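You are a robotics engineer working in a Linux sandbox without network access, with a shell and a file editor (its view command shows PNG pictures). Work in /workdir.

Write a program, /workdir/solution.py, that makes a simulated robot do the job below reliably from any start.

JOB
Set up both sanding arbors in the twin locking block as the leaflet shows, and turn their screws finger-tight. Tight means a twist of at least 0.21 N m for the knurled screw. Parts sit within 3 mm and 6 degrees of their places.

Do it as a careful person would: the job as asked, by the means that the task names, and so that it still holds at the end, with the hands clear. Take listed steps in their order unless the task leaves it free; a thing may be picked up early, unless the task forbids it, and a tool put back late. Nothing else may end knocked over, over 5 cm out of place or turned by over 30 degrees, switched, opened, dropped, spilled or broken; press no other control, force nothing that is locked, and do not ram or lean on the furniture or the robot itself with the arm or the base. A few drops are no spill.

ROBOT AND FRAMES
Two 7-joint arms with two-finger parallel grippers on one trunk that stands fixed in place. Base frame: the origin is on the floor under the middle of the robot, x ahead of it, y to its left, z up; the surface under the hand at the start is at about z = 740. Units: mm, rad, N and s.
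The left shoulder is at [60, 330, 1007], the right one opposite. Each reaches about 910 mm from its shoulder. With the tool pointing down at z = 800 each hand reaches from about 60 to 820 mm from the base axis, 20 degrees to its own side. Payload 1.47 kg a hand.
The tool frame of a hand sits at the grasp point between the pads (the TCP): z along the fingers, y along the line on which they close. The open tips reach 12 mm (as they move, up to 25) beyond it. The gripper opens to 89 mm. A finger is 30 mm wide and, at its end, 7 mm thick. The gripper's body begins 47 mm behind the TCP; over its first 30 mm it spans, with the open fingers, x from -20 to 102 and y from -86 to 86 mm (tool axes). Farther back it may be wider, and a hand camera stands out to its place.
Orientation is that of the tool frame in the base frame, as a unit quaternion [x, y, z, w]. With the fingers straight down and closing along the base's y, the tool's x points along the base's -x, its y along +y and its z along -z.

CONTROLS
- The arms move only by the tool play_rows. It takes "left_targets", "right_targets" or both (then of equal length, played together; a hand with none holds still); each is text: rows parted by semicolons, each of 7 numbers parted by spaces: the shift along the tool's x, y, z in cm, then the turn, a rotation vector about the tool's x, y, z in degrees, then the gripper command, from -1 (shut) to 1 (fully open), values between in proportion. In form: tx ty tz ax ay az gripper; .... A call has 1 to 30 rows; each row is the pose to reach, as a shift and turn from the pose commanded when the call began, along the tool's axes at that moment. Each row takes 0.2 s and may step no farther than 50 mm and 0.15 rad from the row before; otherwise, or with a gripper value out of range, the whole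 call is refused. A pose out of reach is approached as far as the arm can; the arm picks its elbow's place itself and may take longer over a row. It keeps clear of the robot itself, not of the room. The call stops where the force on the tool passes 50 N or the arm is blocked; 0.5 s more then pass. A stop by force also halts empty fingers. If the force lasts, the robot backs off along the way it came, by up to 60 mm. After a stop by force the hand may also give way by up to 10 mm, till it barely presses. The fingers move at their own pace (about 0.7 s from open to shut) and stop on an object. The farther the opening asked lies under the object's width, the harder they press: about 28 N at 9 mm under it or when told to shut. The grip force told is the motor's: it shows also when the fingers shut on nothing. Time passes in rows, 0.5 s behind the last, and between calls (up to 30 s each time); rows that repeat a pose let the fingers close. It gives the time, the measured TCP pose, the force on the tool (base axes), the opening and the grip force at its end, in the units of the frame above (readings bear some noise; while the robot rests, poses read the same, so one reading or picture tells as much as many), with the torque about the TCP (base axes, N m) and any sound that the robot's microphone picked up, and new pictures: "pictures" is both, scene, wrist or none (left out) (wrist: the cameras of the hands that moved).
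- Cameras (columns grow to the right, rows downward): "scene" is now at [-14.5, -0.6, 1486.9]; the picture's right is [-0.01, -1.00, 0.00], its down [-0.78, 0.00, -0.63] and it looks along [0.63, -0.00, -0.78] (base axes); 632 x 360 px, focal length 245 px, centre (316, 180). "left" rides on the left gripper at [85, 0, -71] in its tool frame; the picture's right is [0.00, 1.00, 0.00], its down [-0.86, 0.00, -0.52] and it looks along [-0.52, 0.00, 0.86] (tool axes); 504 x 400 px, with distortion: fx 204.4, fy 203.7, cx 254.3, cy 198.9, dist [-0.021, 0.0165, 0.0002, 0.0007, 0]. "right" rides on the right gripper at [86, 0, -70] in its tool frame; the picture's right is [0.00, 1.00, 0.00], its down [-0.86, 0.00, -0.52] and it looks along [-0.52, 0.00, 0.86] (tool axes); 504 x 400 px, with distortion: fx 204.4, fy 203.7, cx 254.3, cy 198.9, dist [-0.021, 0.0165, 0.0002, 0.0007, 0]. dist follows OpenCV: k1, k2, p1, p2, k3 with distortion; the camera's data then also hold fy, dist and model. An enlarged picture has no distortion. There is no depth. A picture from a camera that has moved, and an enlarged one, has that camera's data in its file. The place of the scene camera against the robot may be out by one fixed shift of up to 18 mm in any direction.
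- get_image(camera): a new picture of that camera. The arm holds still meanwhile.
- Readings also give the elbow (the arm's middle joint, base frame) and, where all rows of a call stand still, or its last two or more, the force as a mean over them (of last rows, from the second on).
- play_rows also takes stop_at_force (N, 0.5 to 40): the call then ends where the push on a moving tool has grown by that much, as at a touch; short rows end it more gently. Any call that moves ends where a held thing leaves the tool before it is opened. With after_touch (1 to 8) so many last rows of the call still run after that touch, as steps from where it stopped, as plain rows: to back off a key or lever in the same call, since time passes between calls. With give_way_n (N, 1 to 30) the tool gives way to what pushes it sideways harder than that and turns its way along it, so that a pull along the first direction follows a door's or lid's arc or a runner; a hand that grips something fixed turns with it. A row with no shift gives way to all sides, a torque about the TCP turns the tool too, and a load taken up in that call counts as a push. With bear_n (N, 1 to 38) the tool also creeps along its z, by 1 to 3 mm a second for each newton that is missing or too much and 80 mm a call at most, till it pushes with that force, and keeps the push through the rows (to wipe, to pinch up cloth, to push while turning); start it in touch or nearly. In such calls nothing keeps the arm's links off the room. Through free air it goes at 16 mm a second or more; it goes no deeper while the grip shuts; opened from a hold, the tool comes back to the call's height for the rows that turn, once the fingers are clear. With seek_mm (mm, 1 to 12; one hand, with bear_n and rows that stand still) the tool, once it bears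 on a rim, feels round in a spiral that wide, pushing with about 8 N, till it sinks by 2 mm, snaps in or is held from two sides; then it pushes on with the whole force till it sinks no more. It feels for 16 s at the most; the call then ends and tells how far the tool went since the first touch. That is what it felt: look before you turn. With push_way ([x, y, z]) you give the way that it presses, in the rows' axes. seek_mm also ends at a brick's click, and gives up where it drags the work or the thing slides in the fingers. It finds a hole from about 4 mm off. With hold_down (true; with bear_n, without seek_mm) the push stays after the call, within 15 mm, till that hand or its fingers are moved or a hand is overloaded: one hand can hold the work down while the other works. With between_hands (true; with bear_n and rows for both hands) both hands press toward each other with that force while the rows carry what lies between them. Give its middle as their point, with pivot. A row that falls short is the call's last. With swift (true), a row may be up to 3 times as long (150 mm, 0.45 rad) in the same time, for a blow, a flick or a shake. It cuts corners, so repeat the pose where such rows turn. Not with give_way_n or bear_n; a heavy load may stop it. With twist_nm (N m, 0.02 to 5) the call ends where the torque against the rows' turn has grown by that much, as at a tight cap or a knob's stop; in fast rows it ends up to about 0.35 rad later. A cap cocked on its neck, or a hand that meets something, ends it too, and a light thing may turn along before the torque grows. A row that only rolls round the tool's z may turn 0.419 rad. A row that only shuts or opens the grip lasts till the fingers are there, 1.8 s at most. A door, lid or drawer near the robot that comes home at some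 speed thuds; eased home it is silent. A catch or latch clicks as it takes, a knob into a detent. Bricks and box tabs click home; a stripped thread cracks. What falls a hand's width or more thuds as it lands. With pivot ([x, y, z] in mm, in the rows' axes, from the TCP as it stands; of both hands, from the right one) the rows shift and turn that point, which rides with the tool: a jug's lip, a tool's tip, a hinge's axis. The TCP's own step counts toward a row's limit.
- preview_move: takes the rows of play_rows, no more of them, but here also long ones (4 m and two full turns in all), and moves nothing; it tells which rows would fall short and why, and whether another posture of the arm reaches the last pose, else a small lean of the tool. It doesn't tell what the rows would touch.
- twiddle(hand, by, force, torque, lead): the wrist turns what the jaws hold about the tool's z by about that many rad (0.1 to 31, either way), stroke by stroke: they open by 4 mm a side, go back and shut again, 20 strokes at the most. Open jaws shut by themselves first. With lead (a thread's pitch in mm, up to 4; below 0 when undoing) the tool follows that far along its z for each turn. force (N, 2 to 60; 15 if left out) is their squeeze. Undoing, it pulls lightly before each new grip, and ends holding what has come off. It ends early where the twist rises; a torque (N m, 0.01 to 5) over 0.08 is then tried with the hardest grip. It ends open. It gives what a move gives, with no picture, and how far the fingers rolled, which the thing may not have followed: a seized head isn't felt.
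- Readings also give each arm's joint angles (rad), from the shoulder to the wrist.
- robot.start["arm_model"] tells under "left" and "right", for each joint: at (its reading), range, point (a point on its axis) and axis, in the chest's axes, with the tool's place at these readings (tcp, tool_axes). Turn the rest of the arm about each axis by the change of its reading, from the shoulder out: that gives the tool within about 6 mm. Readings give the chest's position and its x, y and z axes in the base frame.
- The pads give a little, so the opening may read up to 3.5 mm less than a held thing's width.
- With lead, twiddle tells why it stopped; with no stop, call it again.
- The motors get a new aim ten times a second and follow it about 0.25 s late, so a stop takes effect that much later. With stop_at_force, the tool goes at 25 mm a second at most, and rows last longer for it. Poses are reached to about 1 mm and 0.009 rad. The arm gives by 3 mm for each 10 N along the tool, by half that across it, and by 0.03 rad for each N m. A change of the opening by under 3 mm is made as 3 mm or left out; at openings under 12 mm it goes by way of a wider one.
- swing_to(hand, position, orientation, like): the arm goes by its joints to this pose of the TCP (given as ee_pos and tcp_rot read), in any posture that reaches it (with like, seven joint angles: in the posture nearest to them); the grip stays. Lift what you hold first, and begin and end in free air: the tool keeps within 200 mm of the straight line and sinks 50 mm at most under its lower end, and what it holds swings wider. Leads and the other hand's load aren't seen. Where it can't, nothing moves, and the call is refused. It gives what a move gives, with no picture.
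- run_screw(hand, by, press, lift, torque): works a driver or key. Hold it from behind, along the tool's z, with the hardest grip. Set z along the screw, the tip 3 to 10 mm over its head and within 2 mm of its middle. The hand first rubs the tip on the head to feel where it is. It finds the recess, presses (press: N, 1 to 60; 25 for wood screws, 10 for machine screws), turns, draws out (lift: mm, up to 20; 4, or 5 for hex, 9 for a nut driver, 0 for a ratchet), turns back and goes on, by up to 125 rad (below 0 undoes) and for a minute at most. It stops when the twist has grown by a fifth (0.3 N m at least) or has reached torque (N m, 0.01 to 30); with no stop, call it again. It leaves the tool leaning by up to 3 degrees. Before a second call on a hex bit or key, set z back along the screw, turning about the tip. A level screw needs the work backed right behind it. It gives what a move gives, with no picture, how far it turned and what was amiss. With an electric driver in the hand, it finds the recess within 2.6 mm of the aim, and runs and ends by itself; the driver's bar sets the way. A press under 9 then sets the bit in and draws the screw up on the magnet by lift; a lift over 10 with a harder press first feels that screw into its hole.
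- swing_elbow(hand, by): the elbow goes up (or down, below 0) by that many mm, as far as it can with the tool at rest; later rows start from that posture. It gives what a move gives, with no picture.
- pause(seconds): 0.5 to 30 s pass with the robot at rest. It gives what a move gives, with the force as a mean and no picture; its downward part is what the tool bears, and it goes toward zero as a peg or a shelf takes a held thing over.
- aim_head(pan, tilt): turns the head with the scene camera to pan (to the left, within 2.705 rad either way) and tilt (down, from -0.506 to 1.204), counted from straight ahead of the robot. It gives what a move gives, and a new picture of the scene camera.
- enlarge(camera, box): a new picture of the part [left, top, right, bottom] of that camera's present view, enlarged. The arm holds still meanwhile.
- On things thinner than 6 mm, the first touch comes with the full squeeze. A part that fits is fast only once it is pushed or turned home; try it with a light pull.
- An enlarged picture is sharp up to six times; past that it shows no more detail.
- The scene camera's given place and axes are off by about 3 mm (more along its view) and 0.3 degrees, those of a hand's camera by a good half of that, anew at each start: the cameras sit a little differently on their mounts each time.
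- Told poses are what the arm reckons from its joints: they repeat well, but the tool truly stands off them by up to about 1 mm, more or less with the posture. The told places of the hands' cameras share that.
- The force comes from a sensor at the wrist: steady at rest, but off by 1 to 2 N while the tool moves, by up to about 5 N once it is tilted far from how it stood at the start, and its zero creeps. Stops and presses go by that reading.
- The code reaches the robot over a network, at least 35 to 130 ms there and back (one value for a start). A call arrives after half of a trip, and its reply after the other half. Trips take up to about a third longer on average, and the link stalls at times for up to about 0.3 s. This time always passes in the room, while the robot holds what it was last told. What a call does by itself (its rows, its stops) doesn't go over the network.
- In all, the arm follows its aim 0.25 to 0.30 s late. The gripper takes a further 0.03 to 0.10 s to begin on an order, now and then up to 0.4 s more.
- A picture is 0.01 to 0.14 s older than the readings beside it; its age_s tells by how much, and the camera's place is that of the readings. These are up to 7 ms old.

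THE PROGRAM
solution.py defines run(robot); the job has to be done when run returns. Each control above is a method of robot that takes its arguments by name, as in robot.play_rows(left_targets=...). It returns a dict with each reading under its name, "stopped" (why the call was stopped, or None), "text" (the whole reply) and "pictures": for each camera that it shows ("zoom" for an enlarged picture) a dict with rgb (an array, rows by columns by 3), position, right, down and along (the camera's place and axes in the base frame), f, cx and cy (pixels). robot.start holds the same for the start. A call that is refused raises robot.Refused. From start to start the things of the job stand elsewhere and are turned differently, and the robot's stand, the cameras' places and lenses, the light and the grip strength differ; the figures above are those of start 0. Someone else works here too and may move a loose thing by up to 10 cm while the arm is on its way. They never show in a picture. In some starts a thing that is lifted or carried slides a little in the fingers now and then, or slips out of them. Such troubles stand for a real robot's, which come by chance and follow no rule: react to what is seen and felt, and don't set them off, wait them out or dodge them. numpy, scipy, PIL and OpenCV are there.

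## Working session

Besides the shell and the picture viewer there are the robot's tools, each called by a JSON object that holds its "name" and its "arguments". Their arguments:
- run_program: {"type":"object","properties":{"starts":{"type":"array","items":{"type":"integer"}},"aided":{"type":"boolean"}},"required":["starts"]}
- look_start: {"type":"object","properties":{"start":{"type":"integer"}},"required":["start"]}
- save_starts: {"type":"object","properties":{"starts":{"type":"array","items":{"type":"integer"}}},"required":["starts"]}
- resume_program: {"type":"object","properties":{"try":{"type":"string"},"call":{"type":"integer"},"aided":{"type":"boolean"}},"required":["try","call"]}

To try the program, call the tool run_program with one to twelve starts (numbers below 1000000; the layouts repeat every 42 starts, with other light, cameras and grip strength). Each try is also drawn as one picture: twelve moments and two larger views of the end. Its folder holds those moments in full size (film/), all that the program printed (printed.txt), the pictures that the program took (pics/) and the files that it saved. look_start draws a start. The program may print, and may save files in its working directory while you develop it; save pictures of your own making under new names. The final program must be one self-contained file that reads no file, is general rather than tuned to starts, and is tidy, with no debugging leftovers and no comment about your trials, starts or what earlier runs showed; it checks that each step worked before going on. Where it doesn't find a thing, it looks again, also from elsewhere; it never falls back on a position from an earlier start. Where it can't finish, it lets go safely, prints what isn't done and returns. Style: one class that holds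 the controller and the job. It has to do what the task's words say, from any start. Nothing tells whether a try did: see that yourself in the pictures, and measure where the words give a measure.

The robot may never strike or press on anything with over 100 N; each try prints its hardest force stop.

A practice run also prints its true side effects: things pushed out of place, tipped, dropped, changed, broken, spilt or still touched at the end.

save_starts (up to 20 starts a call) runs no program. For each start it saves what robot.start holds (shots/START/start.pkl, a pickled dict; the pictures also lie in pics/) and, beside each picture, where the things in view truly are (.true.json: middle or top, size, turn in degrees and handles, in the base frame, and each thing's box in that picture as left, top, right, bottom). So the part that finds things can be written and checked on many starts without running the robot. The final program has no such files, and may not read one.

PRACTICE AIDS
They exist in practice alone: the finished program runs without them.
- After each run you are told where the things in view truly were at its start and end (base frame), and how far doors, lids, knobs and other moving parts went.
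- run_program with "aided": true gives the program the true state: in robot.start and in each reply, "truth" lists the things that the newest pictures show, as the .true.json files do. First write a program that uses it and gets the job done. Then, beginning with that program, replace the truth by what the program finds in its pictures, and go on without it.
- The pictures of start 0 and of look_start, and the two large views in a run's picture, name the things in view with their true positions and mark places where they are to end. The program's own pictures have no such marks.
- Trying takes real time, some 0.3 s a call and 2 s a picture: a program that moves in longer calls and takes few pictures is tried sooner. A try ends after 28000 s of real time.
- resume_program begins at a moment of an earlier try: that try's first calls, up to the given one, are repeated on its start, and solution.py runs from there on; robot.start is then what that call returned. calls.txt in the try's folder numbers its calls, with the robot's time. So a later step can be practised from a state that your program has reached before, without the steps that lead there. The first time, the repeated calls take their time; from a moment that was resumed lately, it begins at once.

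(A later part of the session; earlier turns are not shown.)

```bash
cd /workdir; ls; ls dev; wc -l dev/main.py; cat /tmp/t1.py; cat /tmp/p.py; cat dev/build.sh
```

```text
__pycache__
dev
pics
runs
shots
solution.py
start0
base.py
build.sh
dbg.py
lg.sh
main.py
main_v1.py
main_v10.py
main_v11.py
main_v12.py
main_v13.py
main_v2.py
main_v3.py
main_v4.py
main_v5.py
main_v6.py
main_v7.py
main_v8.py
main_v9.py
off.py
pk.sh
probe.py
sum.sh
vis.py
1585 dev/main.py
import sys; sys.path.insert(0,'/workdir/dev')
from off import *
def anyview(j,f):
    t=load(f); h='left' if t['position'][1]>-17 else 'right'
    return j.make_view(h,t)
for run,kind,true in (('042_start38','red drum',(530,-263)),('042_start39','red drum',(577,-438)),('039_start153','blue drum',(466,-43))):
    j=job(0,True); Z=zooms(run)
    for f in Z[:2]:
        v=anyview(j,f); table(j,v)
    j.sockets={'A':np.array([598.,49,828]),'B':np.array([598.,-83,828])}; j.to_do=[('A',kind),*RECIPE[6:],('A','screw')]
    print(run,true)
    for f in Z[-13:]:
        v=anyview(j,f)
        if v['tcp'][2]<1000: continue
        t0=time.time()
        c=np.array([v['tcp'][0]+45,v['tcp'][1],TABLE])
        r=j.find_fallen(v,c,np.array([250.,300]),kind,[])
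        print('  ',os.path.basename(f),v['tcp'].round(),[(t['top'].round().tolist(),round(np.degrees(np.arctan2(t['axis'][1],t['axis'][0]))),round(float(t['score']),2)) for t in r],round(time.time()-t0,1))
def run(robot):
    j = Probe(robot, {'left': 89.0, 'right': 27.0},
              {'left': np.array([-0.22, 0.04, -2.08, -0.06, -0.05, 0]), 'right': np.array([2.79, 0.3, -5.11, -0.02, 0, 0.0])},
              {'A': np.array([598.7, 47.4, 828]), 'B': np.array([598.6, -84.4, 828])})
    j.table_colour = {}
    for name, kind in RECIPE[:3]: j.stacks[name].append(kind)
    j.stands = {'screw': [np.array([656., -275, 783]), np.array([638, -332, 783])], 'arbor': [np.array([514., 224, 921]), np.array([588., 275, 921])]}
    j.to_do = [*RECIPE[3:], ('A', 'screw'), ('B', 'screw')]
    try:
        j.survey()
        j.attempt('B', 'blue drum')
    except Exception as e:
        print(repr(e))
    j.stand_clear()
#!/bin/bash
cd /workdir
if [ "$1" = final ]; then grep -v '#DBG$' dev/main.py > solution.py; else cat dev/main.py dev/dbg.py $1 > solution.py; fi
python3 -m py_compile solution.py
```

```bash
cd /workdir; sed -n 1,420p dev/main.py
```

```text
"""Sets up the two sanding arbors in the twin locking block as the leaflet shows.

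Lengths are in mm and angles in degrees unless a name says otherwise.
"""
from contextlib import suppress
from functools import cache
from itertools import product

import cv2
import numpy as np
from scipy.ndimage import gaussian_filter1d, maximum_filter, uniform_filter1d
from scipy.optimize import least_squares
from scipy.spatial.transform import Rotation

TABLE = 740.0
UP = np.array([0.0, 0.0, 1.0])
DOWN = np.diag([-1.0, 1.0, -1.0])
SIDE = {"left": 1.0, "right": -1.0}
OTHER = {"left": "right", "right": "left"}

# Loose parts. rims: (radius, depth under the top) of the edges that show from above.
# band: the radii between which the top has its colour. side: the colour of its outline, where that is another.
DRUM_RIMS = ((11.15, 0), (16.75, 0))
PARTS = {
    "red drum": dict(width=56, height=20, rims=DRUM_RIMS, band=(19, 25), colour="red"),
    "blue drum": dict(width=56, height=20, rims=DRUM_RIMS, band=(19, 25), colour="blue"),
    "green drum": dict(width=56, height=18, rims=DRUM_RIMS, band=(19, 25), colour="green"),
    "bearing": dict(width=50, height=12, rims=((11.2, 0), (21.35, 0), (24.15, 0)), band=(16, 19.5), colour="orange",
                    side="grey"),
    "silver ring": dict(width=36, height=9, rims=((11.15, 0), (17.25, 0)), band=(12.7, 16), colour="steel",
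                        side="grey"),
    "black ring": dict(width=36, height=15, rims=((11.15, 0), (17.85, 0), (17.85, 14.5)), band=(12.7, 16),
                       colour="black", side="dark"),
    "washer": dict(width=34, height=10, rims=((4.45, 0), (16.2, 0)), band=(7, 14), colour="yellow"),
    "upturned washer": dict(width=34, height=10, rims=((11.3, 0), (16.4, 0)), band=(12.5, 15.5), colour="yellow"),
    "screw": dict(width=28, height=17, rims=((3.1, 0), (13.75, 0), (13.75, 12)), band=(6, 11), colour="black",
                  side="dark"),
    "upturned screw": dict(width=28, height=20, grip=8),
    "lying screw": dict(width=28, height=17.6),
}
RIMMED = [kind for kind, part in PARTS.items() if "rims" in part]
# Colours as (hue, its tolerance, least saturation) in the plane of log(red/green) and log(blue/green).
HUES = {"red": (-14, 24, 0.35), "blue": (125, 35, 0.25), "green": (-135, 35, 0.25),
        "orange": (-55, 22, 0.42), "yellow": (-80, 24, 0.55), "wood": (-48, 16, 0.17)}
# The leaflet's steps 3 to 5, in their order.
RECIPE = (("A", "black ring"), ("A", "bearing"), ("B", "silver ring"), ("B", "blue drum"),
          ("A", "silver ring"), ("A", "red drum"), ("B", "silver ring"), ("B", "green drum"),
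          ("A", "washer"), ("B", "washer"))
# A part that lies on its rim is taken by its upper half, and no more of its height counts.
PARTS.update({"lying " + kind: dict(width=PARTS[kind]["width"], height=PARTS[kind]["width"] / 2 + 9)
              for _, kind in RECIPE})

SOCKET_RIMS = ((16.3, 0), (20.75, 0))
SOCKET_Z = TABLE + 88
SOCKET_PITCH = 132.0
SPINDLE_RIMS = ((4.97, 0), (9.55, 0))
COLLAR_RIMS = ((18.3, 59.5),)
SPINDLE_LENGTH = 59.5
ARBOR_STAND_TOP = TABLE + 181     # top of an arbor that stands in its stand
ARBOR_SEATED_TOP = TABLE + 189    # and of one that is locked in the block
ARBOR_GRIP = 26.0                 # how far under its top an arbor is gripped
SCREW_STAND_TOP = TABLE + 43      # top of a screw that stands in its stand
SCREW_LENGTH = 37.0
# The screw as cylinders: radius, and from where to where along its axis, from the middle of its head.
SCREW_SHAPE = ((13.8, 6, -6), (8.0, -6, -11), (4.0, -11, -31))
# The ways in which a screw comes to rest: the tilt of its axis, and the height of the middle of its head.
SCREW_RESTS = {"screw": (0, 31.0), "upturned screw": (180, 6.0), "lying screw": (67, 15.2)}
SCREW_STAND_HEIGHT = 26.0
THREAD_PITCH = 1.25
TIGHT_NM = 0.27                   # the job asks for 0.21; the rest allows for the wrist sensor
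FIRM_NM = 0.4                     # about the most that the fingers can pass on
SNUG_NM = 0.35                    # where twiddling ends and the slow, measured strokes begin
RESISTING_NM = 0.15               # more than a free-running screw takes
SOFT_SQUEEZE = 5.0
SOUND_FIT = 0.33                  # the share of its rims that fits where a part is level
SEATED_WITHIN = 2.4               # how far above its place the finger tips may feel a part that is down
# Where a part's rims seem to be in the fingers, from their true place, in the tool frame.
HELD_BIAS = np.array([0.9, 0.0, -1.0])
SQUEEZED_BIAS = np.array([-1.7, 0.0, 1.4])
TRAVEL_Z = TABLE + 270
WORK_SPACE = (600.0, 0.0)
MEETING = np.array([490.0, 0.0, TABLE + 360])
STROKE = 120.0                    # how far the wrist turns a screw with one grip
# Leans of the hand: the easy ones, either way, and those that point it outward to reach farther.
LEANS = (0.0, 12.0, -12.0, 24.0, -24.0)
OUTWARD_LEANS = (0.0, 12.0, 18.0, 24.0, 30.0, 36.0, 42.0, 48.0, 54.0, 60.0)
LAYING_LEAN = 54.0                # the lean with which a part that was taken from its rim is laid on its face

# The arm: shoulder to wrist when stretched, and the wrist's place behind and beside the TCP.
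ARM_SPAN, WRIST_BEHIND, WRIST_BESIDE = 651.0, 247.0, 76.0
FOLDED_SPARE = 340.0              # with more reach to spare than this, the arm is folded up tightly


class Setback(Exception):
    """A step did not work and may be tried again."""


class Missing(Setback):
    """A thing is not where it was."""


class Slipped(Missing):
    """A thing has left the fingers."""


class Astray(Missing):
    """A part is not on the arbor where it was let go."""


class GiveUp(Exception):
    """The job cannot be carried on."""


class ArborJob:
    """Controls both arms, reads their cameras and carries out the leaflet's steps."""

    def __init__(self, robot):
        self.robot = robot
        self.state = robot.start
        self.aim = {hand: self.pose(hand) for hand in SIDE}
        self.opening = {hand: 89.0 for hand in SIDE}
        self.held = {hand: None for hand in SIDE}
        self.roll_zero = {hand: self.state[hand + "_joint angles"][6] for hand in SIDE}
        self.shoulder = {hand: np.add(self.state["chest position"], self.state["arm_model"][hand]["point"][0])
                         for hand in SIDE}
        self.mount = {hand: self.read_mount(hand) for hand in SIDE}
        self.camera_error = {}
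        self.table_colour = {}
        self.sockets = {}
        self.spindles = {hand: {} for hand in SIDE}
        self.stacks = {"A": [], "B": []}
        self.overviews = []
        self.things = []
        self.stands = {}
        self.to_do = []
        self.failed_grasps = []
        self.placed_by = None

    # ------------------------------------------------------------------ moving

    def pose(self, hand):
        return (np.array(self.state[hand + "_ee_pos"], float),
                Rotation.from_quat(self.state[hand + "_tcp_rot"]).as_matrix())

    def place_of(self, hand):
        return self.pose(hand)[0]

    @staticmethod
    def turn(axis, degrees):
        return Rotation.from_euler(axis, degrees, degrees=True).as_matrix()

    def attitude(self, yaw, lean=0.0):
        """The tool pointing down, turned by yaw, and tipped about its closing line so that the camera rises."""
        return self.turn("z", yaw) @ DOWN @ self.turn("y", lean)

    def wrist_yaw(self, hand, place, roll=20.0):
        """The yaw at this place with the last joint rolled so far from its stop."""
        return float(np.degrees(np.arctan2(*(place - self.shoulder[hand])[1::-1]))) + SIDE[hand] * roll

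    def leaning_yaw(self, hand, place, lean):
        """The yaw at this place with which a leaning hand points away from the shoulder."""
        return self.wrist_yaw(hand, place, 180 if lean > 0 else 20)

    def spare_reach(self, hand, place, rot):
        """How far the arm is from being stretched in this pose."""
        out = place - self.shoulder[hand]
        beside = out - (out @ rot[:, 2]) * rot[:, 2]
        wrist = out - WRIST_BEHIND * rot[:, 2] - WRIST_BESIDE * beside / np.linalg.norm(beside)
        return ARM_SPAN - float(np.linalg.norm(wrist))

    def ceiling(self, hand, place, rot, z):
        """The highest pose over this place, up to z, that the arm reaches."""
        while z > place[2] and self.spare_reach(hand, np.array([*place[:2], z]), rot) < 8:
            z -= 3
        return np.array([*place[:2], max(z, place[2])])

    def drawn_in(self, hand, place, rots=(DOWN,)):
        """The place, or the nearest one toward the shoulder that the hand reaches however it is turned in rots."""
        place = np.array(place, float)
        while min(self.spare_reach(hand, place, rot) for rot in rots) < 12:
            place[:2] += 0.01 * (self.shoulder[hand] - place)[:2]
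        return place

    def nearer_hand(self, place):
        return min(SIDE, key=lambda hand: np.linalg.norm(place - self.shoulder[hand]))

    def least_lean(self, hand, place, yaw, spare):
        """The least outward lean with which the hand reaches this place with so much to spare."""
        return next((lean for lean in OUTWARD_LEANS
                     if self.spare_reach(hand, place, self.attitude(yaw, lean)) > spare), OUTWARD_LEANS[-1])

    def stances(self, hand, place):
        """The leans with which the hand reaches this place, least first."""
        reached = [lean for lean in LEANS
                   if self.spare_reach(hand, place, self.attitude(self.leaning_yaw(hand, place, lean), lean)) > 12]
        return reached or [self.least_lean(hand, place, self.wrist_yaw(hand, place, 180), 12)]

    def yaw_of(self, hand):
        """The hand's turn about the vertical, with the full turns counted by the last joint."""
        closing = self.aim[hand][1][:, 1]
        yaw = np.degrees(np.arctan2(-closing[0], closing[1]))
        by_joint = SIDE[hand] * np.degrees(self.state[hand + "_joint angles"][6] - self.roll_zero[hand])
        return yaw + 360 * np.round((by_joint - yaw) / 360)

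    @staticmethod
    def tip_length(opening):
        """How far the finger tips reach beyond the TCP at this opening."""
        return float(np.interp(opening, (22, 36, 48, 57, 66, 89), (25.3, 24.5, 23.1, 21.7, 19.8, 12.7)))

    def play(self, hand, poses, **options):
        """Plays poses given in the base frame; returns why the call stopped, or None."""
        start, start_rot = self.aim[hand]
        grip = np.clip(self.opening[hand] / 44.5 - 1, -1, 1)
        rows = []
        for place, rot in poses:
            shift = start_rot.T @ (place - start) / 10
            twist = Rotation.from_matrix(start_rot.T @ rot).as_rotvec(degrees=True)
            rows.append(" ".join(f"{value:.4f}" for value in (*shift, *twist, grip)))
        self.state = self.robot.play_rows(**{hand + "_targets": "; ".join(rows)}, **options)
        (place, rot), (wanted, wanted_rot) = self.pose(hand), poses[-1]
        miss = Rotation.from_matrix(wanted_rot.T @ rot).as_rotvec()
        if self.state["stopped"] or np.linalg.norm(place - wanted) > 2.5 or np.linalg.norm(miss) > 0.03:
            self.aim[hand] = place, rot
        else:
            self.aim[hand] = (wanted + 0.35 * (place - wanted),
                              wanted_rot @ Rotation.from_rotvec(0.35 * miss).as_matrix())
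        self.dbg_state(hand, options)  #DBG
        if self.held[hand] and not self.holds(hand):
            self.held[hand] = None
            raise Slipped("it slipped out of the fingers")
        return self.state["stopped"]

    def line_of_poses(self, hand, place, yaw, lean, step, rot):
        start, start_rot = self.aim[hand]
        swing = 0.0 if yaw is None else yaw - self.yaw_of(hand)
        end_rot = rot if yaw is None else self.attitude(yaw, lean)
        rest = Rotation.from_matrix(start_rot.T @ self.turn("z", -swing) @ end_rot).as_rotvec()
        angle = abs(np.radians(swing)) + np.linalg.norm(rest)
        count = int(np.ceil(max(np.linalg.norm(place - start) / step, angle / 0.135, 1e-3)))
        paces = np.array([0.35, 0.7] + [1.0] * (count - 1) + [0.7, 0.35]) if count > 2 else np.ones(count)
        return [(start + share * (place - start),
                 self.turn("z", share * swing) @ start_rot @ Rotation.from_rotvec(share * rest).as_matrix())
                for share in np.cumsum(paces) / paces.sum()]

    def glide(self, hand, place, yaw=None, lean=0.0, step=40.0, rot=None, **options):
        """Goes in a straight line, turning to a yaw and lean or to the axes rot; with neither it does not turn."""
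        rot = self.aim[hand][1] if rot is None else rot
        for _ in range(5):
            poses = self.line_of_poses(hand, np.asarray(place, float), yaw, lean, step, rot)
            stopped = self.play(hand, poses if len(poses) <= 30 else poses[:24], **options)
            if stopped or len(poses) <= 30:
                break
        return stopped

    def move(self, hand, place, yaw=None, lean=0.0, step=40.0, rot=None):
        """A move through free air, which has to arrive."""
        rot = self.aim[hand][1] if rot is None else rot
        end_rot = rot if yaw is None else self.attitude(yaw, lean)
        for _ in range(3):
            stopped = self.glide(hand, place, yaw, lean, step, rot)
            if stopped and "force" in stopped:
                break
            miss = Rotation.from_matrix(end_rot.T @ self.pose(hand)[1]).magnitude()
            if miss < 0.05 and np.linalg.norm(self.place_of(hand) - place) < 3:
                return
        raise Setback(f"the {hand} hand did not get where it was sent")

    def stay(self, hand, rows=1, **options):
        return self.play(hand, [self.aim[hand]] * rows, **options)

    def lower(self, hand, z, force, step=5.0):
        """Goes straight down to z or to a touch; returns how far above z it ended."""
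        self.glide(hand, [*self.aim[hand][0][:2], z], step=step, stop_at_force=force)
        return self.place_of(hand)[2] - z

    def descend(self, hand, place, step=5.0):
        """Goes straight down to the height of a place where the hand should meet nothing."""
        if self.lower(hand, place[2], 7, step) > 2.5:
            raise Missing("the hand met something on the way down")

    def press(self, hand, force, **options):
        """Bears straight down, however the hand leans."""
        self.stay(hand, 3, bear_n=force, push_way=(self.aim[hand][1].T @ -UP).round(4).tolist(), **options)

    def swivel(self, hand, axis, degrees):
        """Turns the hand about the upright axis through this point."""
        place, rot = self.aim[hand]
        rows = min(int(abs(degrees) / 4) + 1, 20)
        turns = [self.turn("z", degrees * (row + 1) / rows) for row in range(rows)]
        self.play(hand, [(axis + turn @ (place - axis), turn @ rot) for turn in turns])

    def rise(self, hand, z, step=30.0):
        goal = self.ceiling(hand, *self.aim[hand], z)
        if self.place_of(hand)[2] < goal[2] - 2:
            self.move(hand, goal, step=step)

    def travel(self, hand, place, yaw=None, lean=0.0, over=TRAVEL_Z):
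        """Goes up, across and down; the other hand leaves the bench first."""
        other = OTHER[hand]
        yaw = self.wrist_yaw(hand, place) if yaw is None else yaw
        if SIDE[hand] * (place[1] - self.place_of(other)[1]) < 360 or SIDE[hand] * place[1] < 150:
            self.park(other)
        if np.linalg.norm(self.place_of(hand)[:2] - place[:2]) > 45 or abs(self.yaw_of(hand) - yaw) > 10:
            self.rise(hand, over)
            start, rot = self.aim[hand]
            if start[2] < over - 20:
                self.log("CORNER", start, over)  #DBG
                self.move(hand, self.drawn_in(hand, [*start[:2], over], [rot]))
            self.cross(hand, self.ceiling(hand, place, self.attitude(yaw, lean), over), yaw, lean)
        self.move(hand, place, yaw, lean)

    def cross(self, hand, place, yaw, lean):
        """A move above the things on the bench; a turn that would overstretch the arm is made nearer the shoulder."""
        poses = self.line_of_poses(hand, place, yaw, lean, 40.0, None)
        if min(self.spare_reach(hand, *pose) for pose in poses) < 2:
            corner = self.drawn_in(hand, self.aim[hand][0], [rot for _, rot in poses])
            self.log("DETOUR", corner)  #DBG
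            self.move(hand, corner)
            self.move(hand, corner, yaw, lean)
        self.move(hand, place, yaw, lean)

    def park(self, hand):
        rest = np.array([360.0, 400.0 * SIDE[hand], TRAVEL_Z + 70])
        if np.linalg.norm(self.place_of(hand) - rest) > 20:
            self.rise(hand, TRAVEL_Z)
            self.cross(hand, rest, self.wrist_yaw(hand, rest), 0.0)

    def is_tangled(self, hand, limit):
        """Whether the first joint has strayed from the way that the arm points, toward its stop."""
        pointing = -SIDE[hand] * np.radians(self.wrist_yaw(hand, self.place_of(hand), 0))
        return abs(self.state[hand + "_joint angles"][0] - pointing) > limit

    def untangle(self, hand):
        """Away from the bench, swings the arm into its plain posture."""
        self.park(hand)
        place, rot = self.pose(hand)
        angles = self.state[hand + "_joint angles"]
        plain = [-SIDE[hand] * np.radians(self.wrist_yaw(hand, place, 0)), -0.4, 0.0, 2.2, 0.0, 1.4, angles[6]]
        with suppress(self.robot.Refused):
            self.state = self.robot.swing_to(hand=hand, position=place.tolist(), like=np.array(plain).tolist(),
                                             orientation=Rotation.from_matrix(rot).as_quat().tolist())
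        self.aim[hand] = self.pose(hand)
        self.log("UNTANGLE", hand, angles, self.state[hand + "_joint angles"])  #DBG

    def set_fingers(self, hand, opening):
        self.held[hand] = None
        self.opening[hand] = opening
        self.stay(hand, 2)

    def grasp(self, hand, width, yaw, lean, soft=False):
        """Shuts the fingers and checks that a thing of this width is between them; a soft one is held lightly."""
        opening = self.opening[hand]
        self.set_fingers(hand, width - SOFT_SQUEEZE if soft else 0.0)
        self.log("grasp", width, self.state[hand + "_grip_width"], self.state[hand + "_gripper_force"])  #DBG
        self.held[hand] = dict(width=width, place=self.place_of(hand), yaw=yaw, lean=lean, opening=opening)
        if not self.holds(hand) or self.state[hand + "_grip_width"] > width + 2:
            self.set_fingers(hand, opening)
            raise Missing("the fingers did not close on it")

    def holds(self, hand):
        return (self.state[hand + "_grip_width"] > 0.9 * self.held[hand]["width"] - 4
                and self.state[hand + "_gripper_force"] > 0.8)

    def reserve_clear_place(self, hand, lean):
        """Picks the clearest place before the block for setting the held part down with this lean."""
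        held, plans = self.held[hand], []
        for away, across in product((-105, -140, -175), range(-100, 301, 20)):
            place = self.turn("z", self.block_yaw()) @ [away, SIDE[hand] * across, TABLE + 27]
            place[:2] += self.block_middle()[:2]
            yaw = self.leaning_yaw(hand, place, lean)
            rot = self.attitude(yaw, lean)
            room = min(self.clearance(self.hand_points(held["opening"]) @ rot.T + place, None),
                       self.clearance((place + 20 * rot[:, 2] - 10 * UP)[None], None) - held["width"] / 2)
            spare = self.spare_reach(hand, place + 160 * UP, rot)
            plans.append((min(room, 30) + min(spare - 8, 0) + min(FOLDED_SPARE - spare, 0) / 5, place, yaw))
        _, place, yaw = max(plans, key=lambda plan: plan[0])
        self.log("CLEAR PLACE", _, place, yaw, self.spare_reach(hand, place, self.attitude(yaw, lean)))  #DBG
        held.update(place=place, yaw=yaw, lean=lean)

    def put_back(self, hand):
        """Sets what the hand holds down where it was taken from, or on the place reserved for it."""
        origin = self.held[hand]
        try:
            self.rise(hand, TRAVEL_Z, step=10)
            above = self.ceiling(hand, origin["place"], self.attitude(origin["yaw"], origin["lean"]), TRAVEL_Z)
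            self.travel(hand, above, origin["yaw"], origin["lean"])
            for seek in (5, 10):
                if self.lower(hand, origin["place"][2] - 3, 9) > 15:
                    self.press(hand, 6, seek_mm=seek)
        except Setback:
            self.lower(hand, TABLE + 27, 9)
        self.set_fingers(hand, origin["opening"])

    # ----------------------------------------------------------------- cameras

    def read_mount(self, hand):
        """The hand camera's place and axes in the tool frame."""
        picture = self.robot.start["pictures"][hand]
        place, rot = self.pose(hand)
        axes = np.array([picture["right"], picture["down"], picture["along"]], float)
        return dict(place=rot.T @ (np.array(picture["position"]) - place), axes=axes @ rot,
                    f=picture["f"], cx=picture["cx"], cy=picture["cy"], size=picture["rgb"].shape[1::-1])

    def picture(self, hand, point, span):
        """An enlarged picture from a hand's camera that shows about span mm round the point."""
        mount, (place, rot) = self.mount[hand], self.pose(hand)
        ray = mount["axes"] @ (rot.T @ (np.asarray(point) - place) - mount["place"])
        middle = np.array([mount["cx"], mount["cy"]]) + mount["f"] * ray[:2] / ray[2]
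        size = np.array(mount["size"], float)
        half = size / 2 * np.clip(span * mount["f"] / ray[2] / size[1], 1 / 6, 0.9)
        middle = np.clip(middle, half, size - half)
        box = [int(round(value)) for value in (*(middle - half), *(middle + half))]
        taken = self.robot.enlarge(camera=hand, box=box)["pictures"]["zoom"]
        self.dbg_pic(hand, taken)  #DBG
        return self.make_view(hand, taken)

    def make_view(self, hand, taken):
        mount = self.mount[hand]
        axes = np.array([taken["right"], taken["down"], taken["along"]], float)
        rot = axes.T @ mount["axes"]
```

```bash
cd /workdir; sed -n 420,800p dev/main.py
```

```text
        rot = axes.T @ mount["axes"]
        error = self.camera_error.get(hand, np.zeros(6))
        rgb = np.asarray(taken["rgb"], np.float32)
        return dict(hand=hand, rgb=rgb, tone=cv2.GaussianBlur(np.log(rgb + 25), (0, 0), 0.7), rot=rot,
                    tcp=np.array(taken["position"]) - rot @ mount["place"],
                    eye=np.array(taken["position"]) + rot @ error[:3],
                    axes=axes @ Rotation.from_rotvec(rot @ error[3:]).as_matrix().T,
                    f=taken["f"], centre=np.array([taken["cx"], taken["cy"]]) - 0.5)

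    @staticmethod
    def project(view, points):
        rays = (np.asarray(points) - view["eye"]) @ view["axes"].T
        return (view["centre"] + view["f"] * rays[..., :2] / np.maximum(rays[..., 2:], 1.0)).astype(np.float32)

    def sample(self, view, points, layer="tone"):
        """Picture values at a two-dimensional array of points, and which of these are in view."""
        pixels = self.project(view, points)
        inside = ((pixels >= 2) & (pixels <= np.array(view["rgb"].shape[1::-1]) - 3)).all(-1)
        return cv2.remap(view[layer], pixels, None, cv2.INTER_LINEAR, borderMode=cv2.BORDER_REPLICATE), inside

    @staticmethod
    def pixel_size(view, point):
        return float((np.asarray(point) - view["eye"]) @ view["axes"][2] / view["f"])

    @staticmethod
    def rings_of_points(centre, radii, count=36, rot=np.eye(3)):
        angles = np.arange(count) * 2 * np.pi / count
        spokes = np.stack([np.cos(angles), np.sin(angles), np.zeros(count)], 1) @ rot.T
        return np.asarray(centre) + spokes[:, None] * np.asarray(radii, float)[:, None]

    @staticmethod
    def level_grid(half, cell):
        steps = [np.arange(-count, count + 1) * cell for count in np.ceil(np.full(2, half) / cell).astype(int)]
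        return np.stack([*np.meshgrid(*steps, indexing="ij"), np.zeros((len(steps[0]), len(steps[1])))], -1)

    @staticmethod
    def at_height(view, points, z):
        """Where the lines of sight to these points pass this height."""
        rays = points - view["eye"]
        return view["eye"] + rays * (z - view["eye"][2]) / rays[..., 2:]

    def outline_field(self, view, points, kind):
        """1 where the picture shows the colour of this kind of part at these points, and 0 elsewhere."""
        colours, inside = self.sample(view, points, "rgb")
        tints = self.tints(view, cv2.GaussianBlur(colours, (0, 0), 0.7))
        return (inside & self.has_colour(tints, PARTS[kind].get("side", PARTS[kind]["colour"]))).astype(np.float32)

    def edge_field(self, view, centre, half, cell):
        """Edge directions (as doubled angles, scaled to at most 1) in a level plane."""
        grid = self.level_grid(half, cell)
        flat, inside = self.sample(view, grid + centre)
        flat = cv2.GaussianBlur(flat, (0, 0), 0.8)
        gx, gy = cv2.Sobel(flat, cv2.CV_32F, 0, 1), cv2.Sobel(flat, cv2.CV_32F, 1, 0)
        xx, yy, xy = (gx * gx).sum(-1), (gy * gy).sum(-1), (gx * gy).sum(-1)
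        floor = 4 * np.median((xx + yy)[inside]) + 0.002 if inside.any() else 1.0
        scale = inside / (xx + yy + floor)
        return ((xx - yy) * scale).astype(np.float32), (2 * xy * scale).astype(np.float32), grid[..., :2]

    def match_rims(self, view, centre, reach, rims, least):
        """Places within reach of centre where level circles fit the edges: (score, place), best first."""
        centre = np.asarray(centre, float)
        cell = max(self.pixel_size(view, centre), 0.3) if np.max(reach) < 60 else 0.8
        border = max(radius for radius, _ in rims) + 2 * cell
        total = 0.0
        for depth in {depth for _, depth in rims}:
            along, across, grid = self.edge_field(view, centre - depth * UP, np.full(2, border) + reach, cell)
            span = np.arange(-int(border / cell), int(border / cell) + 1) * cell
            x, y = np.meshgrid(span, span, indexing="ij")
            bands = [np.exp(-((np.hypot(x, y) - radius) / cell) ** 2) for radius, d in rims if d == depth]
            weight, angle = sum(band / band.sum() for band in bands) / len(rims), 2 * np.arctan2(y, x)
            total = total + (cv2.filter2D(along, -1, (weight * np.cos(angle)).astype(np.float32))
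                             + cv2.filter2D(across, -1, (weight * np.sin(angle)).astype(np.float32)))
        peaks = (total == maximum_filter(total, 2 * int(4 / cell) + 1)) & (total > least)
        peaks &= (np.abs(grid) <= reach).all(-1)
        found = [(float(score), centre + [*offset, 0.0]) for score, offset in zip(total[peaks], grid[peaks])]
        return sorted(found, key=lambda match: -match[0])

    def rim_points(self, view, centre, rot, rims, reach):
        """The strongest edge near each rim, sector by sector: rows of (x, y, z, radius, depth, weight)."""
        pixel = self.pixel_size(view, centre)
        step = pixel / 4
        margin, count = 14, int(reach / step) + 1
        offsets = np.arange(-count - margin, count + margin + 1) * step
        rows = []
        for radius, depth in rims:
            middle = centre - depth * rot[:, 2]
            values, inside = self.sample(view, self.rings_of_points(middle, radius + offsets, 240, rot))
            values = uniform_filter1d(values, 5, axis=0, mode="wrap")[::5]
            slope = np.linalg.norm(gaussian_filter1d(values, 4.0, axis=1, order=1), axis=2) * 4
            slope = slope[:, margin:-margin]
            spokes = self.rings_of_points(np.zeros(3), [1.0], 240, rot)[::5, 0]
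            for spoke, profile, seen in zip(spokes, slope, inside[::5].all(1)):
                peak = int(np.argmax(profile))
                if seen and 0 < peak < 2 * count:
                    before, top, after = profile[peak - 1:peak + 2]
                    shift = peak - count + 0.5 * (before - after) / min(before - 2 * top + after, -1e-9)
                    rows.append([*(middle + (radius + shift * step) * spoke), radius, depth, min(top / 0.05, 1.0)])
        return np.array(rows).reshape(-1, 6)

    def fit_rims(self, view, centre, rims, z_doubt=0.0, tilt_doubt=0.0, rot=np.eye(3)):
        """Refines a round thing's pose from its rims; returns its top's middle, axis and the share that fits."""
        centre = np.asarray(centre, float)
        pixel = self.pixel_size(view, centre)
        doubts = np.maximum([z_doubt, np.radians(tilt_doubt)], 1e-4)

        def pose_of(values):
            return centre + values[:3], Rotation.from_rotvec(values[3] * view["rot"][:, 1]).as_matrix() @ rot

        def gaps(values, points):
            top, frame = pose_of(values)
            middles = top - points[:, 4:5] * frame[:, 2]
            rays = points[:, :3] - view["eye"]
            lengths = (middles - view["eye"]) @ frame[:, 2] / (rays @ frame[:, 2])
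            return np.linalg.norm(view["eye"] + rays * lengths[:, None] - middles, axis=1) - points[:, 3]

        def residuals(values, points, scale):
            scaled = gaps(values, points) / scale
            return np.r_[points[:, 5] * np.sign(scaled) * np.sqrt(np.log1p(scaled ** 2)), values[2:] / doubts]

        values = np.zeros(4)
        for reach, scale in ((0.6 + 2 * pixel, 2 * pixel), (0.3 + 1.5 * pixel, pixel), (0.2 + 1.5 * pixel, pixel / 2)):
            points = self.rim_points(view, *pose_of(values), rims, reach)
            if len(points) < 12:
                return centre, rot[:, 2], 0.0
            values = least_squares(residuals, values, args=(points, scale), x_scale=[1, 1, 1, 0.05]).x
        share = points[np.abs(gaps(values, points)) < 0.1 + pixel / 2, 5].sum() / (48 * len(rims))
        top, frame = pose_of(values)
        return top, frame[:, 2], float(share)

    def locate(self, view, centre, reach, rims, z_doubt=0.0, tilt_doubt=0.0, least=0.2):
        """The best fit of these rims near centre as (middle of the top, axis, share), or None."""
        centre = np.asarray(centre, float)
        sight = (centre - view["eye"]) / (centre - view["eye"])[2]
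        levels = np.arange(-int(z_doubt), int(z_doubt) + 1) * 2.0
        matches = [match for level in levels
                   for match in self.match_rims(view, centre + level * sight, reach, rims, 0.12)[:2]]
        matches.sort(key=lambda match: -match[0])
        fits = [self.fit_rims(view, place, rims, z_doubt, tilt_doubt) for _, place in matches[:3]]
        best = max(fits, key=lambda fit: fit[2], default=None)
        self.log("locate", centre, "->", best, [round(m[0], 2) for m in matches[:3]])  #DBG
        return best if best and best[2] >= least else None

    def locate_over(self, view, foot, heights, rims):
        """The middle of the top of a round thing that stands at one of these heights over the foot, or None."""
        matches = [match for height in heights for match in self.match_rims(view, foot + height * UP, 4, rims, 0.35)]
        if not matches:
            return None
        top, _, share = self.fit_rims(view, max(matches, key=lambda match: match[0])[1], rims, z_doubt=3.0)
        self.log("locate_over", top - foot, share, max(m[0] for m in matches))  #DBG
        return top if share > 0.3 else None

    def tints(self, view, colours):
        """Colours as logarithms: brightness against the table's, red over green and blue over green against steel's."""
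        red, green, blue = np.moveaxis(np.log((colours + 5) / (self.table_colour[view["hand"]] + 5)), -1, 0)
        return np.stack([(red + green + blue) / 3, red - green + 0.19, blue - green - 0.2], -1)

    def band_tints(self, view, centre, band):
        """The mean tints on the spokes of a circular band; NaN where a spoke is out of view."""
        colours, inside = self.sample(view, self.rings_of_points(centre, np.linspace(*band, 5), 24), "rgb")
        return np.where(inside.all(1)[:, None], self.tints(view, colours.mean(1)), np.nan)

    @staticmethod
    def has_colour(tints, colour):
        light, red, blue = np.moveaxis(tints, -1, 0)
        if colour == "black":
            return (light < 0) & (np.hypot(red, blue) < 0.16) | (light < -0.4) & (red < 0.22) & (blue > -0.22)
        if colour == "dark":
            return (light < -0.75) | (light < -0.2) & (np.hypot(red, blue) < 0.18)
        if colour == "grey":
            return np.hypot(red, blue) < 0.18
        if colour == "steel":
            return (light > 0) & (np.hypot(red, blue) < 0.16)
        hue, tolerance, least = HUES[colour]
        off_hue = (np.degrees(np.arctan2(blue, red)) - hue + 180) % 360 - 180
        return (np.abs(off_hue) < tolerance) & (np.hypot(red, blue) > least) & (light > -0.9)

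    def colour_share(self, view, centre, band, colour):
        """The share of a circular band that has this colour."""
        return float(np.mean(self.has_colour(self.band_tints(view, centre, band), colour)))

    def looks_like(self, view, top, kind):
        return self.colour_share(view, top, PARTS[kind]["band"], PARTS[kind]["colour"])

    # ----------------------------------------------------------- finding things

    def block_middle(self):
        return (self.sockets["A"] + self.sockets["B"]) / 2

    def in_block_frame(self, points):
        """Points as (away from the robot, from socket B toward A, z), from the middle of the block."""
        across = (self.sockets["A"] - self.sockets["B"])[:2]
        across = across / np.linalg.norm(across)
        flat = np.asarray(points)[..., :2] - self.block_middle()[:2]
        return np.stack([flat @ [across[1], -across[0]], flat @ across, np.asarray(points)[..., 2]], -1)

    def block_yaw(self):
        across = self.sockets["A"] - self.sockets["B"]
        return float(np.degrees(np.arctan2(-across[0], across[1])))

    def is_hidden(self, eye, point, margin=0.0):
        """Whether a fixture lies between the camera and the point."""
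        sight = point + np.linspace(0.02, 0.9, 90)[:, None] * (eye - point)
        return bool(self.fixture_distance(sight).min() < margin)

    def sees(self, hand, point):
        place, rot = self.pose(hand)
        return not self.is_hidden(place + rot @ self.mount[hand]["place"], point, 12)

    def find_sockets(self, view, centre, reach):
        matches = self.match_rims(view, [*centre[:2], SOCKET_Z], reach, SOCKET_RIMS, 0.25)
        places = [place for _, place in matches if self.colour_share(view, place + 8 * UP, (29, 36), "yellow") > 0.8
                  and self.colour_share(view, place, (2, 12), "yellow") < 0.5]
        for left in places:
            for right in places:
                if left[1] - right[1] > 90 and abs(np.linalg.norm(left - right) - SOCKET_PITCH) < 6:
                    return {name: self.fit_rims(view, place, SOCKET_RIMS)[0]
                            for name, place in (("A", left), ("B", right))}
        return None

    def find_arbors(self, view, centre, reach):
        found = []
        for score, place in self.match_rims(view, [*centre[:2], ARBOR_STAND_TOP], reach, SPINDLE_RIMS, 0.4)[:12]:
            face, hole = self.band_tints(view, place, (6.3, 8.2)), self.band_tints(view, place, (0.5, 3))
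            collar = self.band_tints(view, place - SPINDLE_LENGTH * UP, (13, 17))
            if (np.mean(self.has_colour(face, "steel")) > 0.7 and np.mean(face[:, 0] - hole[:, 0]) > 0.3
                    and np.mean(np.hypot(*collar.T[1:]) < 0.15) > 0.65
                    and self.match_rims(view, place, 2.5, COLLAR_RIMS, 0.25)):
                found.append(dict(kind="arbor", top=place, score=score))
        return found

    def lies_open(self, view, place, kind):
        """Whether this is a place beside the block that neither a fixture nor an open finger hides.
        Drums, which roll far and are known by their colour, are also looked for beyond the ends of the bench."""
        away, across, _ = self.in_block_frame(place)
        beside, along, _ = view["rot"].T @ (self.at_height(view, place, view["tcp"][2] - 12) - view["tcp"])
        return (-222 < away < 260 and abs(across) < (620 if "drum" in kind else 480)
                and (abs(away) > 52 or abs(across) > 139)
                and (beside > 22 or abs(along) < 35) and not self.is_hidden(view["eye"], place, -2))

    def find_parts(self, view, centre, reach):
        found = []
        for kind in filter(self.is_loose, RIMMED):
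            part = PARTS[kind]
            z = SCREW_STAND_TOP if kind == "screw" else TABLE + part["height"]
            radius = part["width"] / 2
            for score, place in self.match_rims(view, [*centre[:2], z], reach, part["rims"], 0.33)[:40]:
                if self.looks_like(view, place, kind) < 0.8 or not self.lies_open(view, place, kind):
                    continue
                if self.colour_share(view, place, (radius + 3, radius + 5), part["colour"]) > 0.65:
                    continue
                if kind == "screw" and self.colour_share(view, place, (1, 5), "black") < 0.6:
                    continue
                found.append(dict(kind=kind, top=place, score=score))
        kept = []
        for thing in sorted(found, key=lambda t: -t["score"] - 0.15 * (PARTS[t["kind"]]["width"] > 45)):
            if not any(self.covers(view, other, thing["top"]) for other in kept):
                kept.append(thing)
        return kept

    def find_fallen(self, view, centre, reach, kind, parts):
        """Parts of this kind that do not lie face up, by their outlines; away from the like parts that do."""
        grid = self.level_grid(reach, 1.5) + [*centre[:2], TABLE + 20]
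        field = self.outline_field(view, grid, kind)
        blobs = cv2.GaussianBlur(field, (0, 0), 5) - cv2.GaussianBlur(field, (0, 0), 15)
        like = [part for part in parts if PARTS[part["kind"]]["colour"] == PARTS[kind]["colour"]]
        found = []
        for place in grid[(blobs == maximum_filter(blobs, 21)) & (blobs > 0.3)]:
            if any(self.covers(view, other, place) for other in like + found) or not self.lies_open(view, place, kind):
                continue
            around = self.band_tints(view, place, np.add((10, 16), PARTS[kind]["width"] / 2))
            if np.isfinite(around).all() and ("drum" in kind or self.has_colour(around, "wood").mean() > 0.4):
                found.append(self.fit_outline([view], place, kind, 0.8))
        self.log("fallen", [(t["kind"], t["top"].round().tolist(), round(t["score"], 2)) for t in found])  #DBG
        return [part for part in found if part["score"] > 0.2]

    def outline_gains(self, view, kind, middle, axis, shape, cell):
        """For small shifts of a part: the area in its colour that it explains, less the area that it gets wrong.
        Also returns the area of its outline."""
        half, frame = int(52 / cell), Rotation.align_vectors([axis], [UP])[0].as_matrix()
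        inner = np.zeros((2 * half + 1, 2 * half + 1), np.float32)
        for radius, *ends in shape:
            rims = np.concatenate([self.rings_of_points(middle + end * axis, [radius], 24, frame) for end in ends])
            flat = (self.at_height(view, rims, middle[2]) - middle)[..., 1::-1] / cell + half
            cv2.fillConvexPoly(inner, cv2.convexHull(np.round(16 * flat).astype(np.int32)), 1, shift=4)
        margin = cv2.dilate(inner, np.ones((2 * int(2.5 / cell) + 1,) * 2, np.uint8)) - inner
        grid = self.level_grid(half * cell + 0.36 * PARTS[kind]["width"], cell)
        matches = cv2.matchTemplate(self.outline_field(view, middle + grid, kind), 2 * inner - margin, cv2.TM_CCORR)
        perspective = ((view["eye"][2] - TABLE) / (view["eye"] - middle)[2]) ** 2
        return (cv2.GaussianBlur(matches, (0, 0), 1.0) - inner.sum()) * perspective, inner.sum() * perspective

    @staticmethod
    def rests(kind, step):
        """The ways in which a fallen part may lie: (name, height of its middle, tilt, heading, shape)."""
        if kind != "screw":
            radius, half = PARTS[kind]["width"] / 2, PARTS[kind]["height"] / 2
            return [("lying " + kind, radius, 90, heading, [(radius, half, -half)])
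                    for heading in np.arange(0, 180, step)]
        in_stand = ("screw", SCREW_STAND_TOP - TABLE - 6, 0, 0, SCREW_SHAPE[:2])
        return [in_stand] + [(name, base + height, tilt, heading, SCREW_SHAPE)
                             for name, (tilt, height) in SCREW_RESTS.items() for base in (0, SCREW_STAND_HEIGHT)
                             for heading in np.arange(0, 360, step if name == "lying screw" else 360)]

    def fit_outline(self, views, near, kind, cell):
        """The pose in which a fallen part near this point, as the first view shows it, fits all views best."""
        fits = []
        for name, height, tilt, heading, shape in self.rests(kind, 15 * cell):
            axis = self.turn("z", heading) @ self.turn("y", tilt) @ UP
            middle = self.at_height(views[0], near, TABLE + height)
            gains, area = map(sum, zip(*(self.outline_gains(view, kind, middle, axis, shape, cell) for view in views)))
            middle[:2] += (np.unravel_index(np.argmax(gains), gains.shape) - (np.array(gains.shape) - 1) / 2) * cell
            if name == "upturned screw":
                top, axis = middle - 31 * axis, UP
            else:
                top = middle + (6 * axis if kind == "screw" else height * UP)
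            fits.append((gains.max(), dict(kind=name, top=top, middle=middle, axis=axis, score=gains.max() / area)))
        self.fits = fits  #DBG
        return max(fits, key=lambda fit: fit[0])[1]

    @staticmethod
    def covers(view, thing, point):
        """Whether the line of sight to the point runs through the thing."""
        arbor = thing["kind"] == "arbor"
        width, height = (44, 100) if arbor else (PARTS[thing["kind"]][key] for key in ("width", "height"))
        sight = (point - view["eye"]) / (point - view["eye"])[2]
        passing = point + (thing["top"][2] - np.linspace(0, height, 6) - point[2])[:, None] * sight
        return bool(np.linalg.norm(passing[:, :2] - thing["top"][:2], axis=1).min() < width / 2)

    def take_stock(self, view, centre, reach):
        """Replaces what is known about this patch of the table by what the picture shows."""
        arbors = self.find_arbors(view, centre, reach) if self.is_loose("arbor") else []
        arbors = [arbor for arbor in arbors if self.fixture_distance(arbor["top"][None])[0] > 15]
        parts = [part for part in self.find_parts(view, centre, reach)
                 if not any(self.covers(view, arbor, part["top"]) for arbor in arbors)]
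        wanted = self.to_do[0][1]
        if wanted == "screw" or wanted != "arbor" and not any(part["kind"] == wanted for part in parts):
            parts += self.find_fallen(view, centre, reach, wanted, parts)
        found = arbors + parts

        def is_outdated(thing):
            if any(np.linalg.norm(thing["top"] - new["top"]) < 22 for new in found):
                return True
            return ((np.abs(thing["top"] - centre)[:2] < np.asarray(reach) - 5).all()
                    and self.sample(view, self.rings_of_points(thing["top"], [30.0], 8))[1].all()
                    and not self.is_hidden(view["eye"], thing["top"], 15))

        self.things = [thing for thing in self.things if not is_outdated(thing)] + found
        for kind, pitch in (("arbor", 90), ("screw", 60)):
            surest = sorted(self.things, key=lambda thing: -thing["score"])
            tops = [thing["top"] for thing in surest if thing["kind"] == kind][:2]
            if len(tops) == 2 and abs(np.linalg.norm(tops[0] - tops[1]) - pitch) < 8:
                self.stands[kind] = tops
        self.log("stock", [(t["kind"], t["top"][:2].round().tolist(), round(t["score"], 2)) for t in found])  #DBG

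    def is_loose(self, kind):
        """Whether a thing of this kind, however it lies, has yet to be fitted."""
        return any(kind.endswith(wanted) for _, wanted in self.to_do)

    def overview(self, hand, x, y):
        """A picture from high above (x, y), and the patch of table that it shows."""
        self.rise(hand, TRAVEL_Z)
        self.opening[hand] = 89.0
        place = self.drawn_in(hand, [x - 25, y, TABLE + 360])
        self.travel(hand, place)
        view = self.picture(hand, [*place[:2], TABLE], 500)
        if hand not in self.table_colour:
            patch = self.rings_of_points([x - 40, y, TABLE], np.linspace(10, 110, 40), 120)
            colours, inside = self.sample(view, patch, "rgb")
            logs = np.log(colours[inside] + 5)
            brown = (np.abs(logs[:, 0] - logs[:, 1] - 0.26) < 0.16) & (np.abs(logs[:, 2] - logs[:, 1] + 0.24) < 0.16)
            self.table_colour[hand] = np.median(colours[inside][brown if brown.mean() > 0.15 else slice(None)], 0)
        return view, np.array([x + 20, y, TABLE]), np.array([250.0, 300.0])

    def survey(self, ahead=-55.0, aside=200.0):
        """Looks over the table from either side of the block; of the work space's middle until the block is found."""
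        x, y = self.block_middle()[:2] if self.sockets else WORK_SPACE
        self.overviews += [self.overview(hand, x + ahead, y + SIDE[hand] * aside) for hand in SIDE]
        for overview in self.overviews:
            self.sockets = self.sockets or self.find_sockets(*overview) or {}
        while self.sockets and self.overviews:
            self.take_stock(*self.overviews.pop(0))
```

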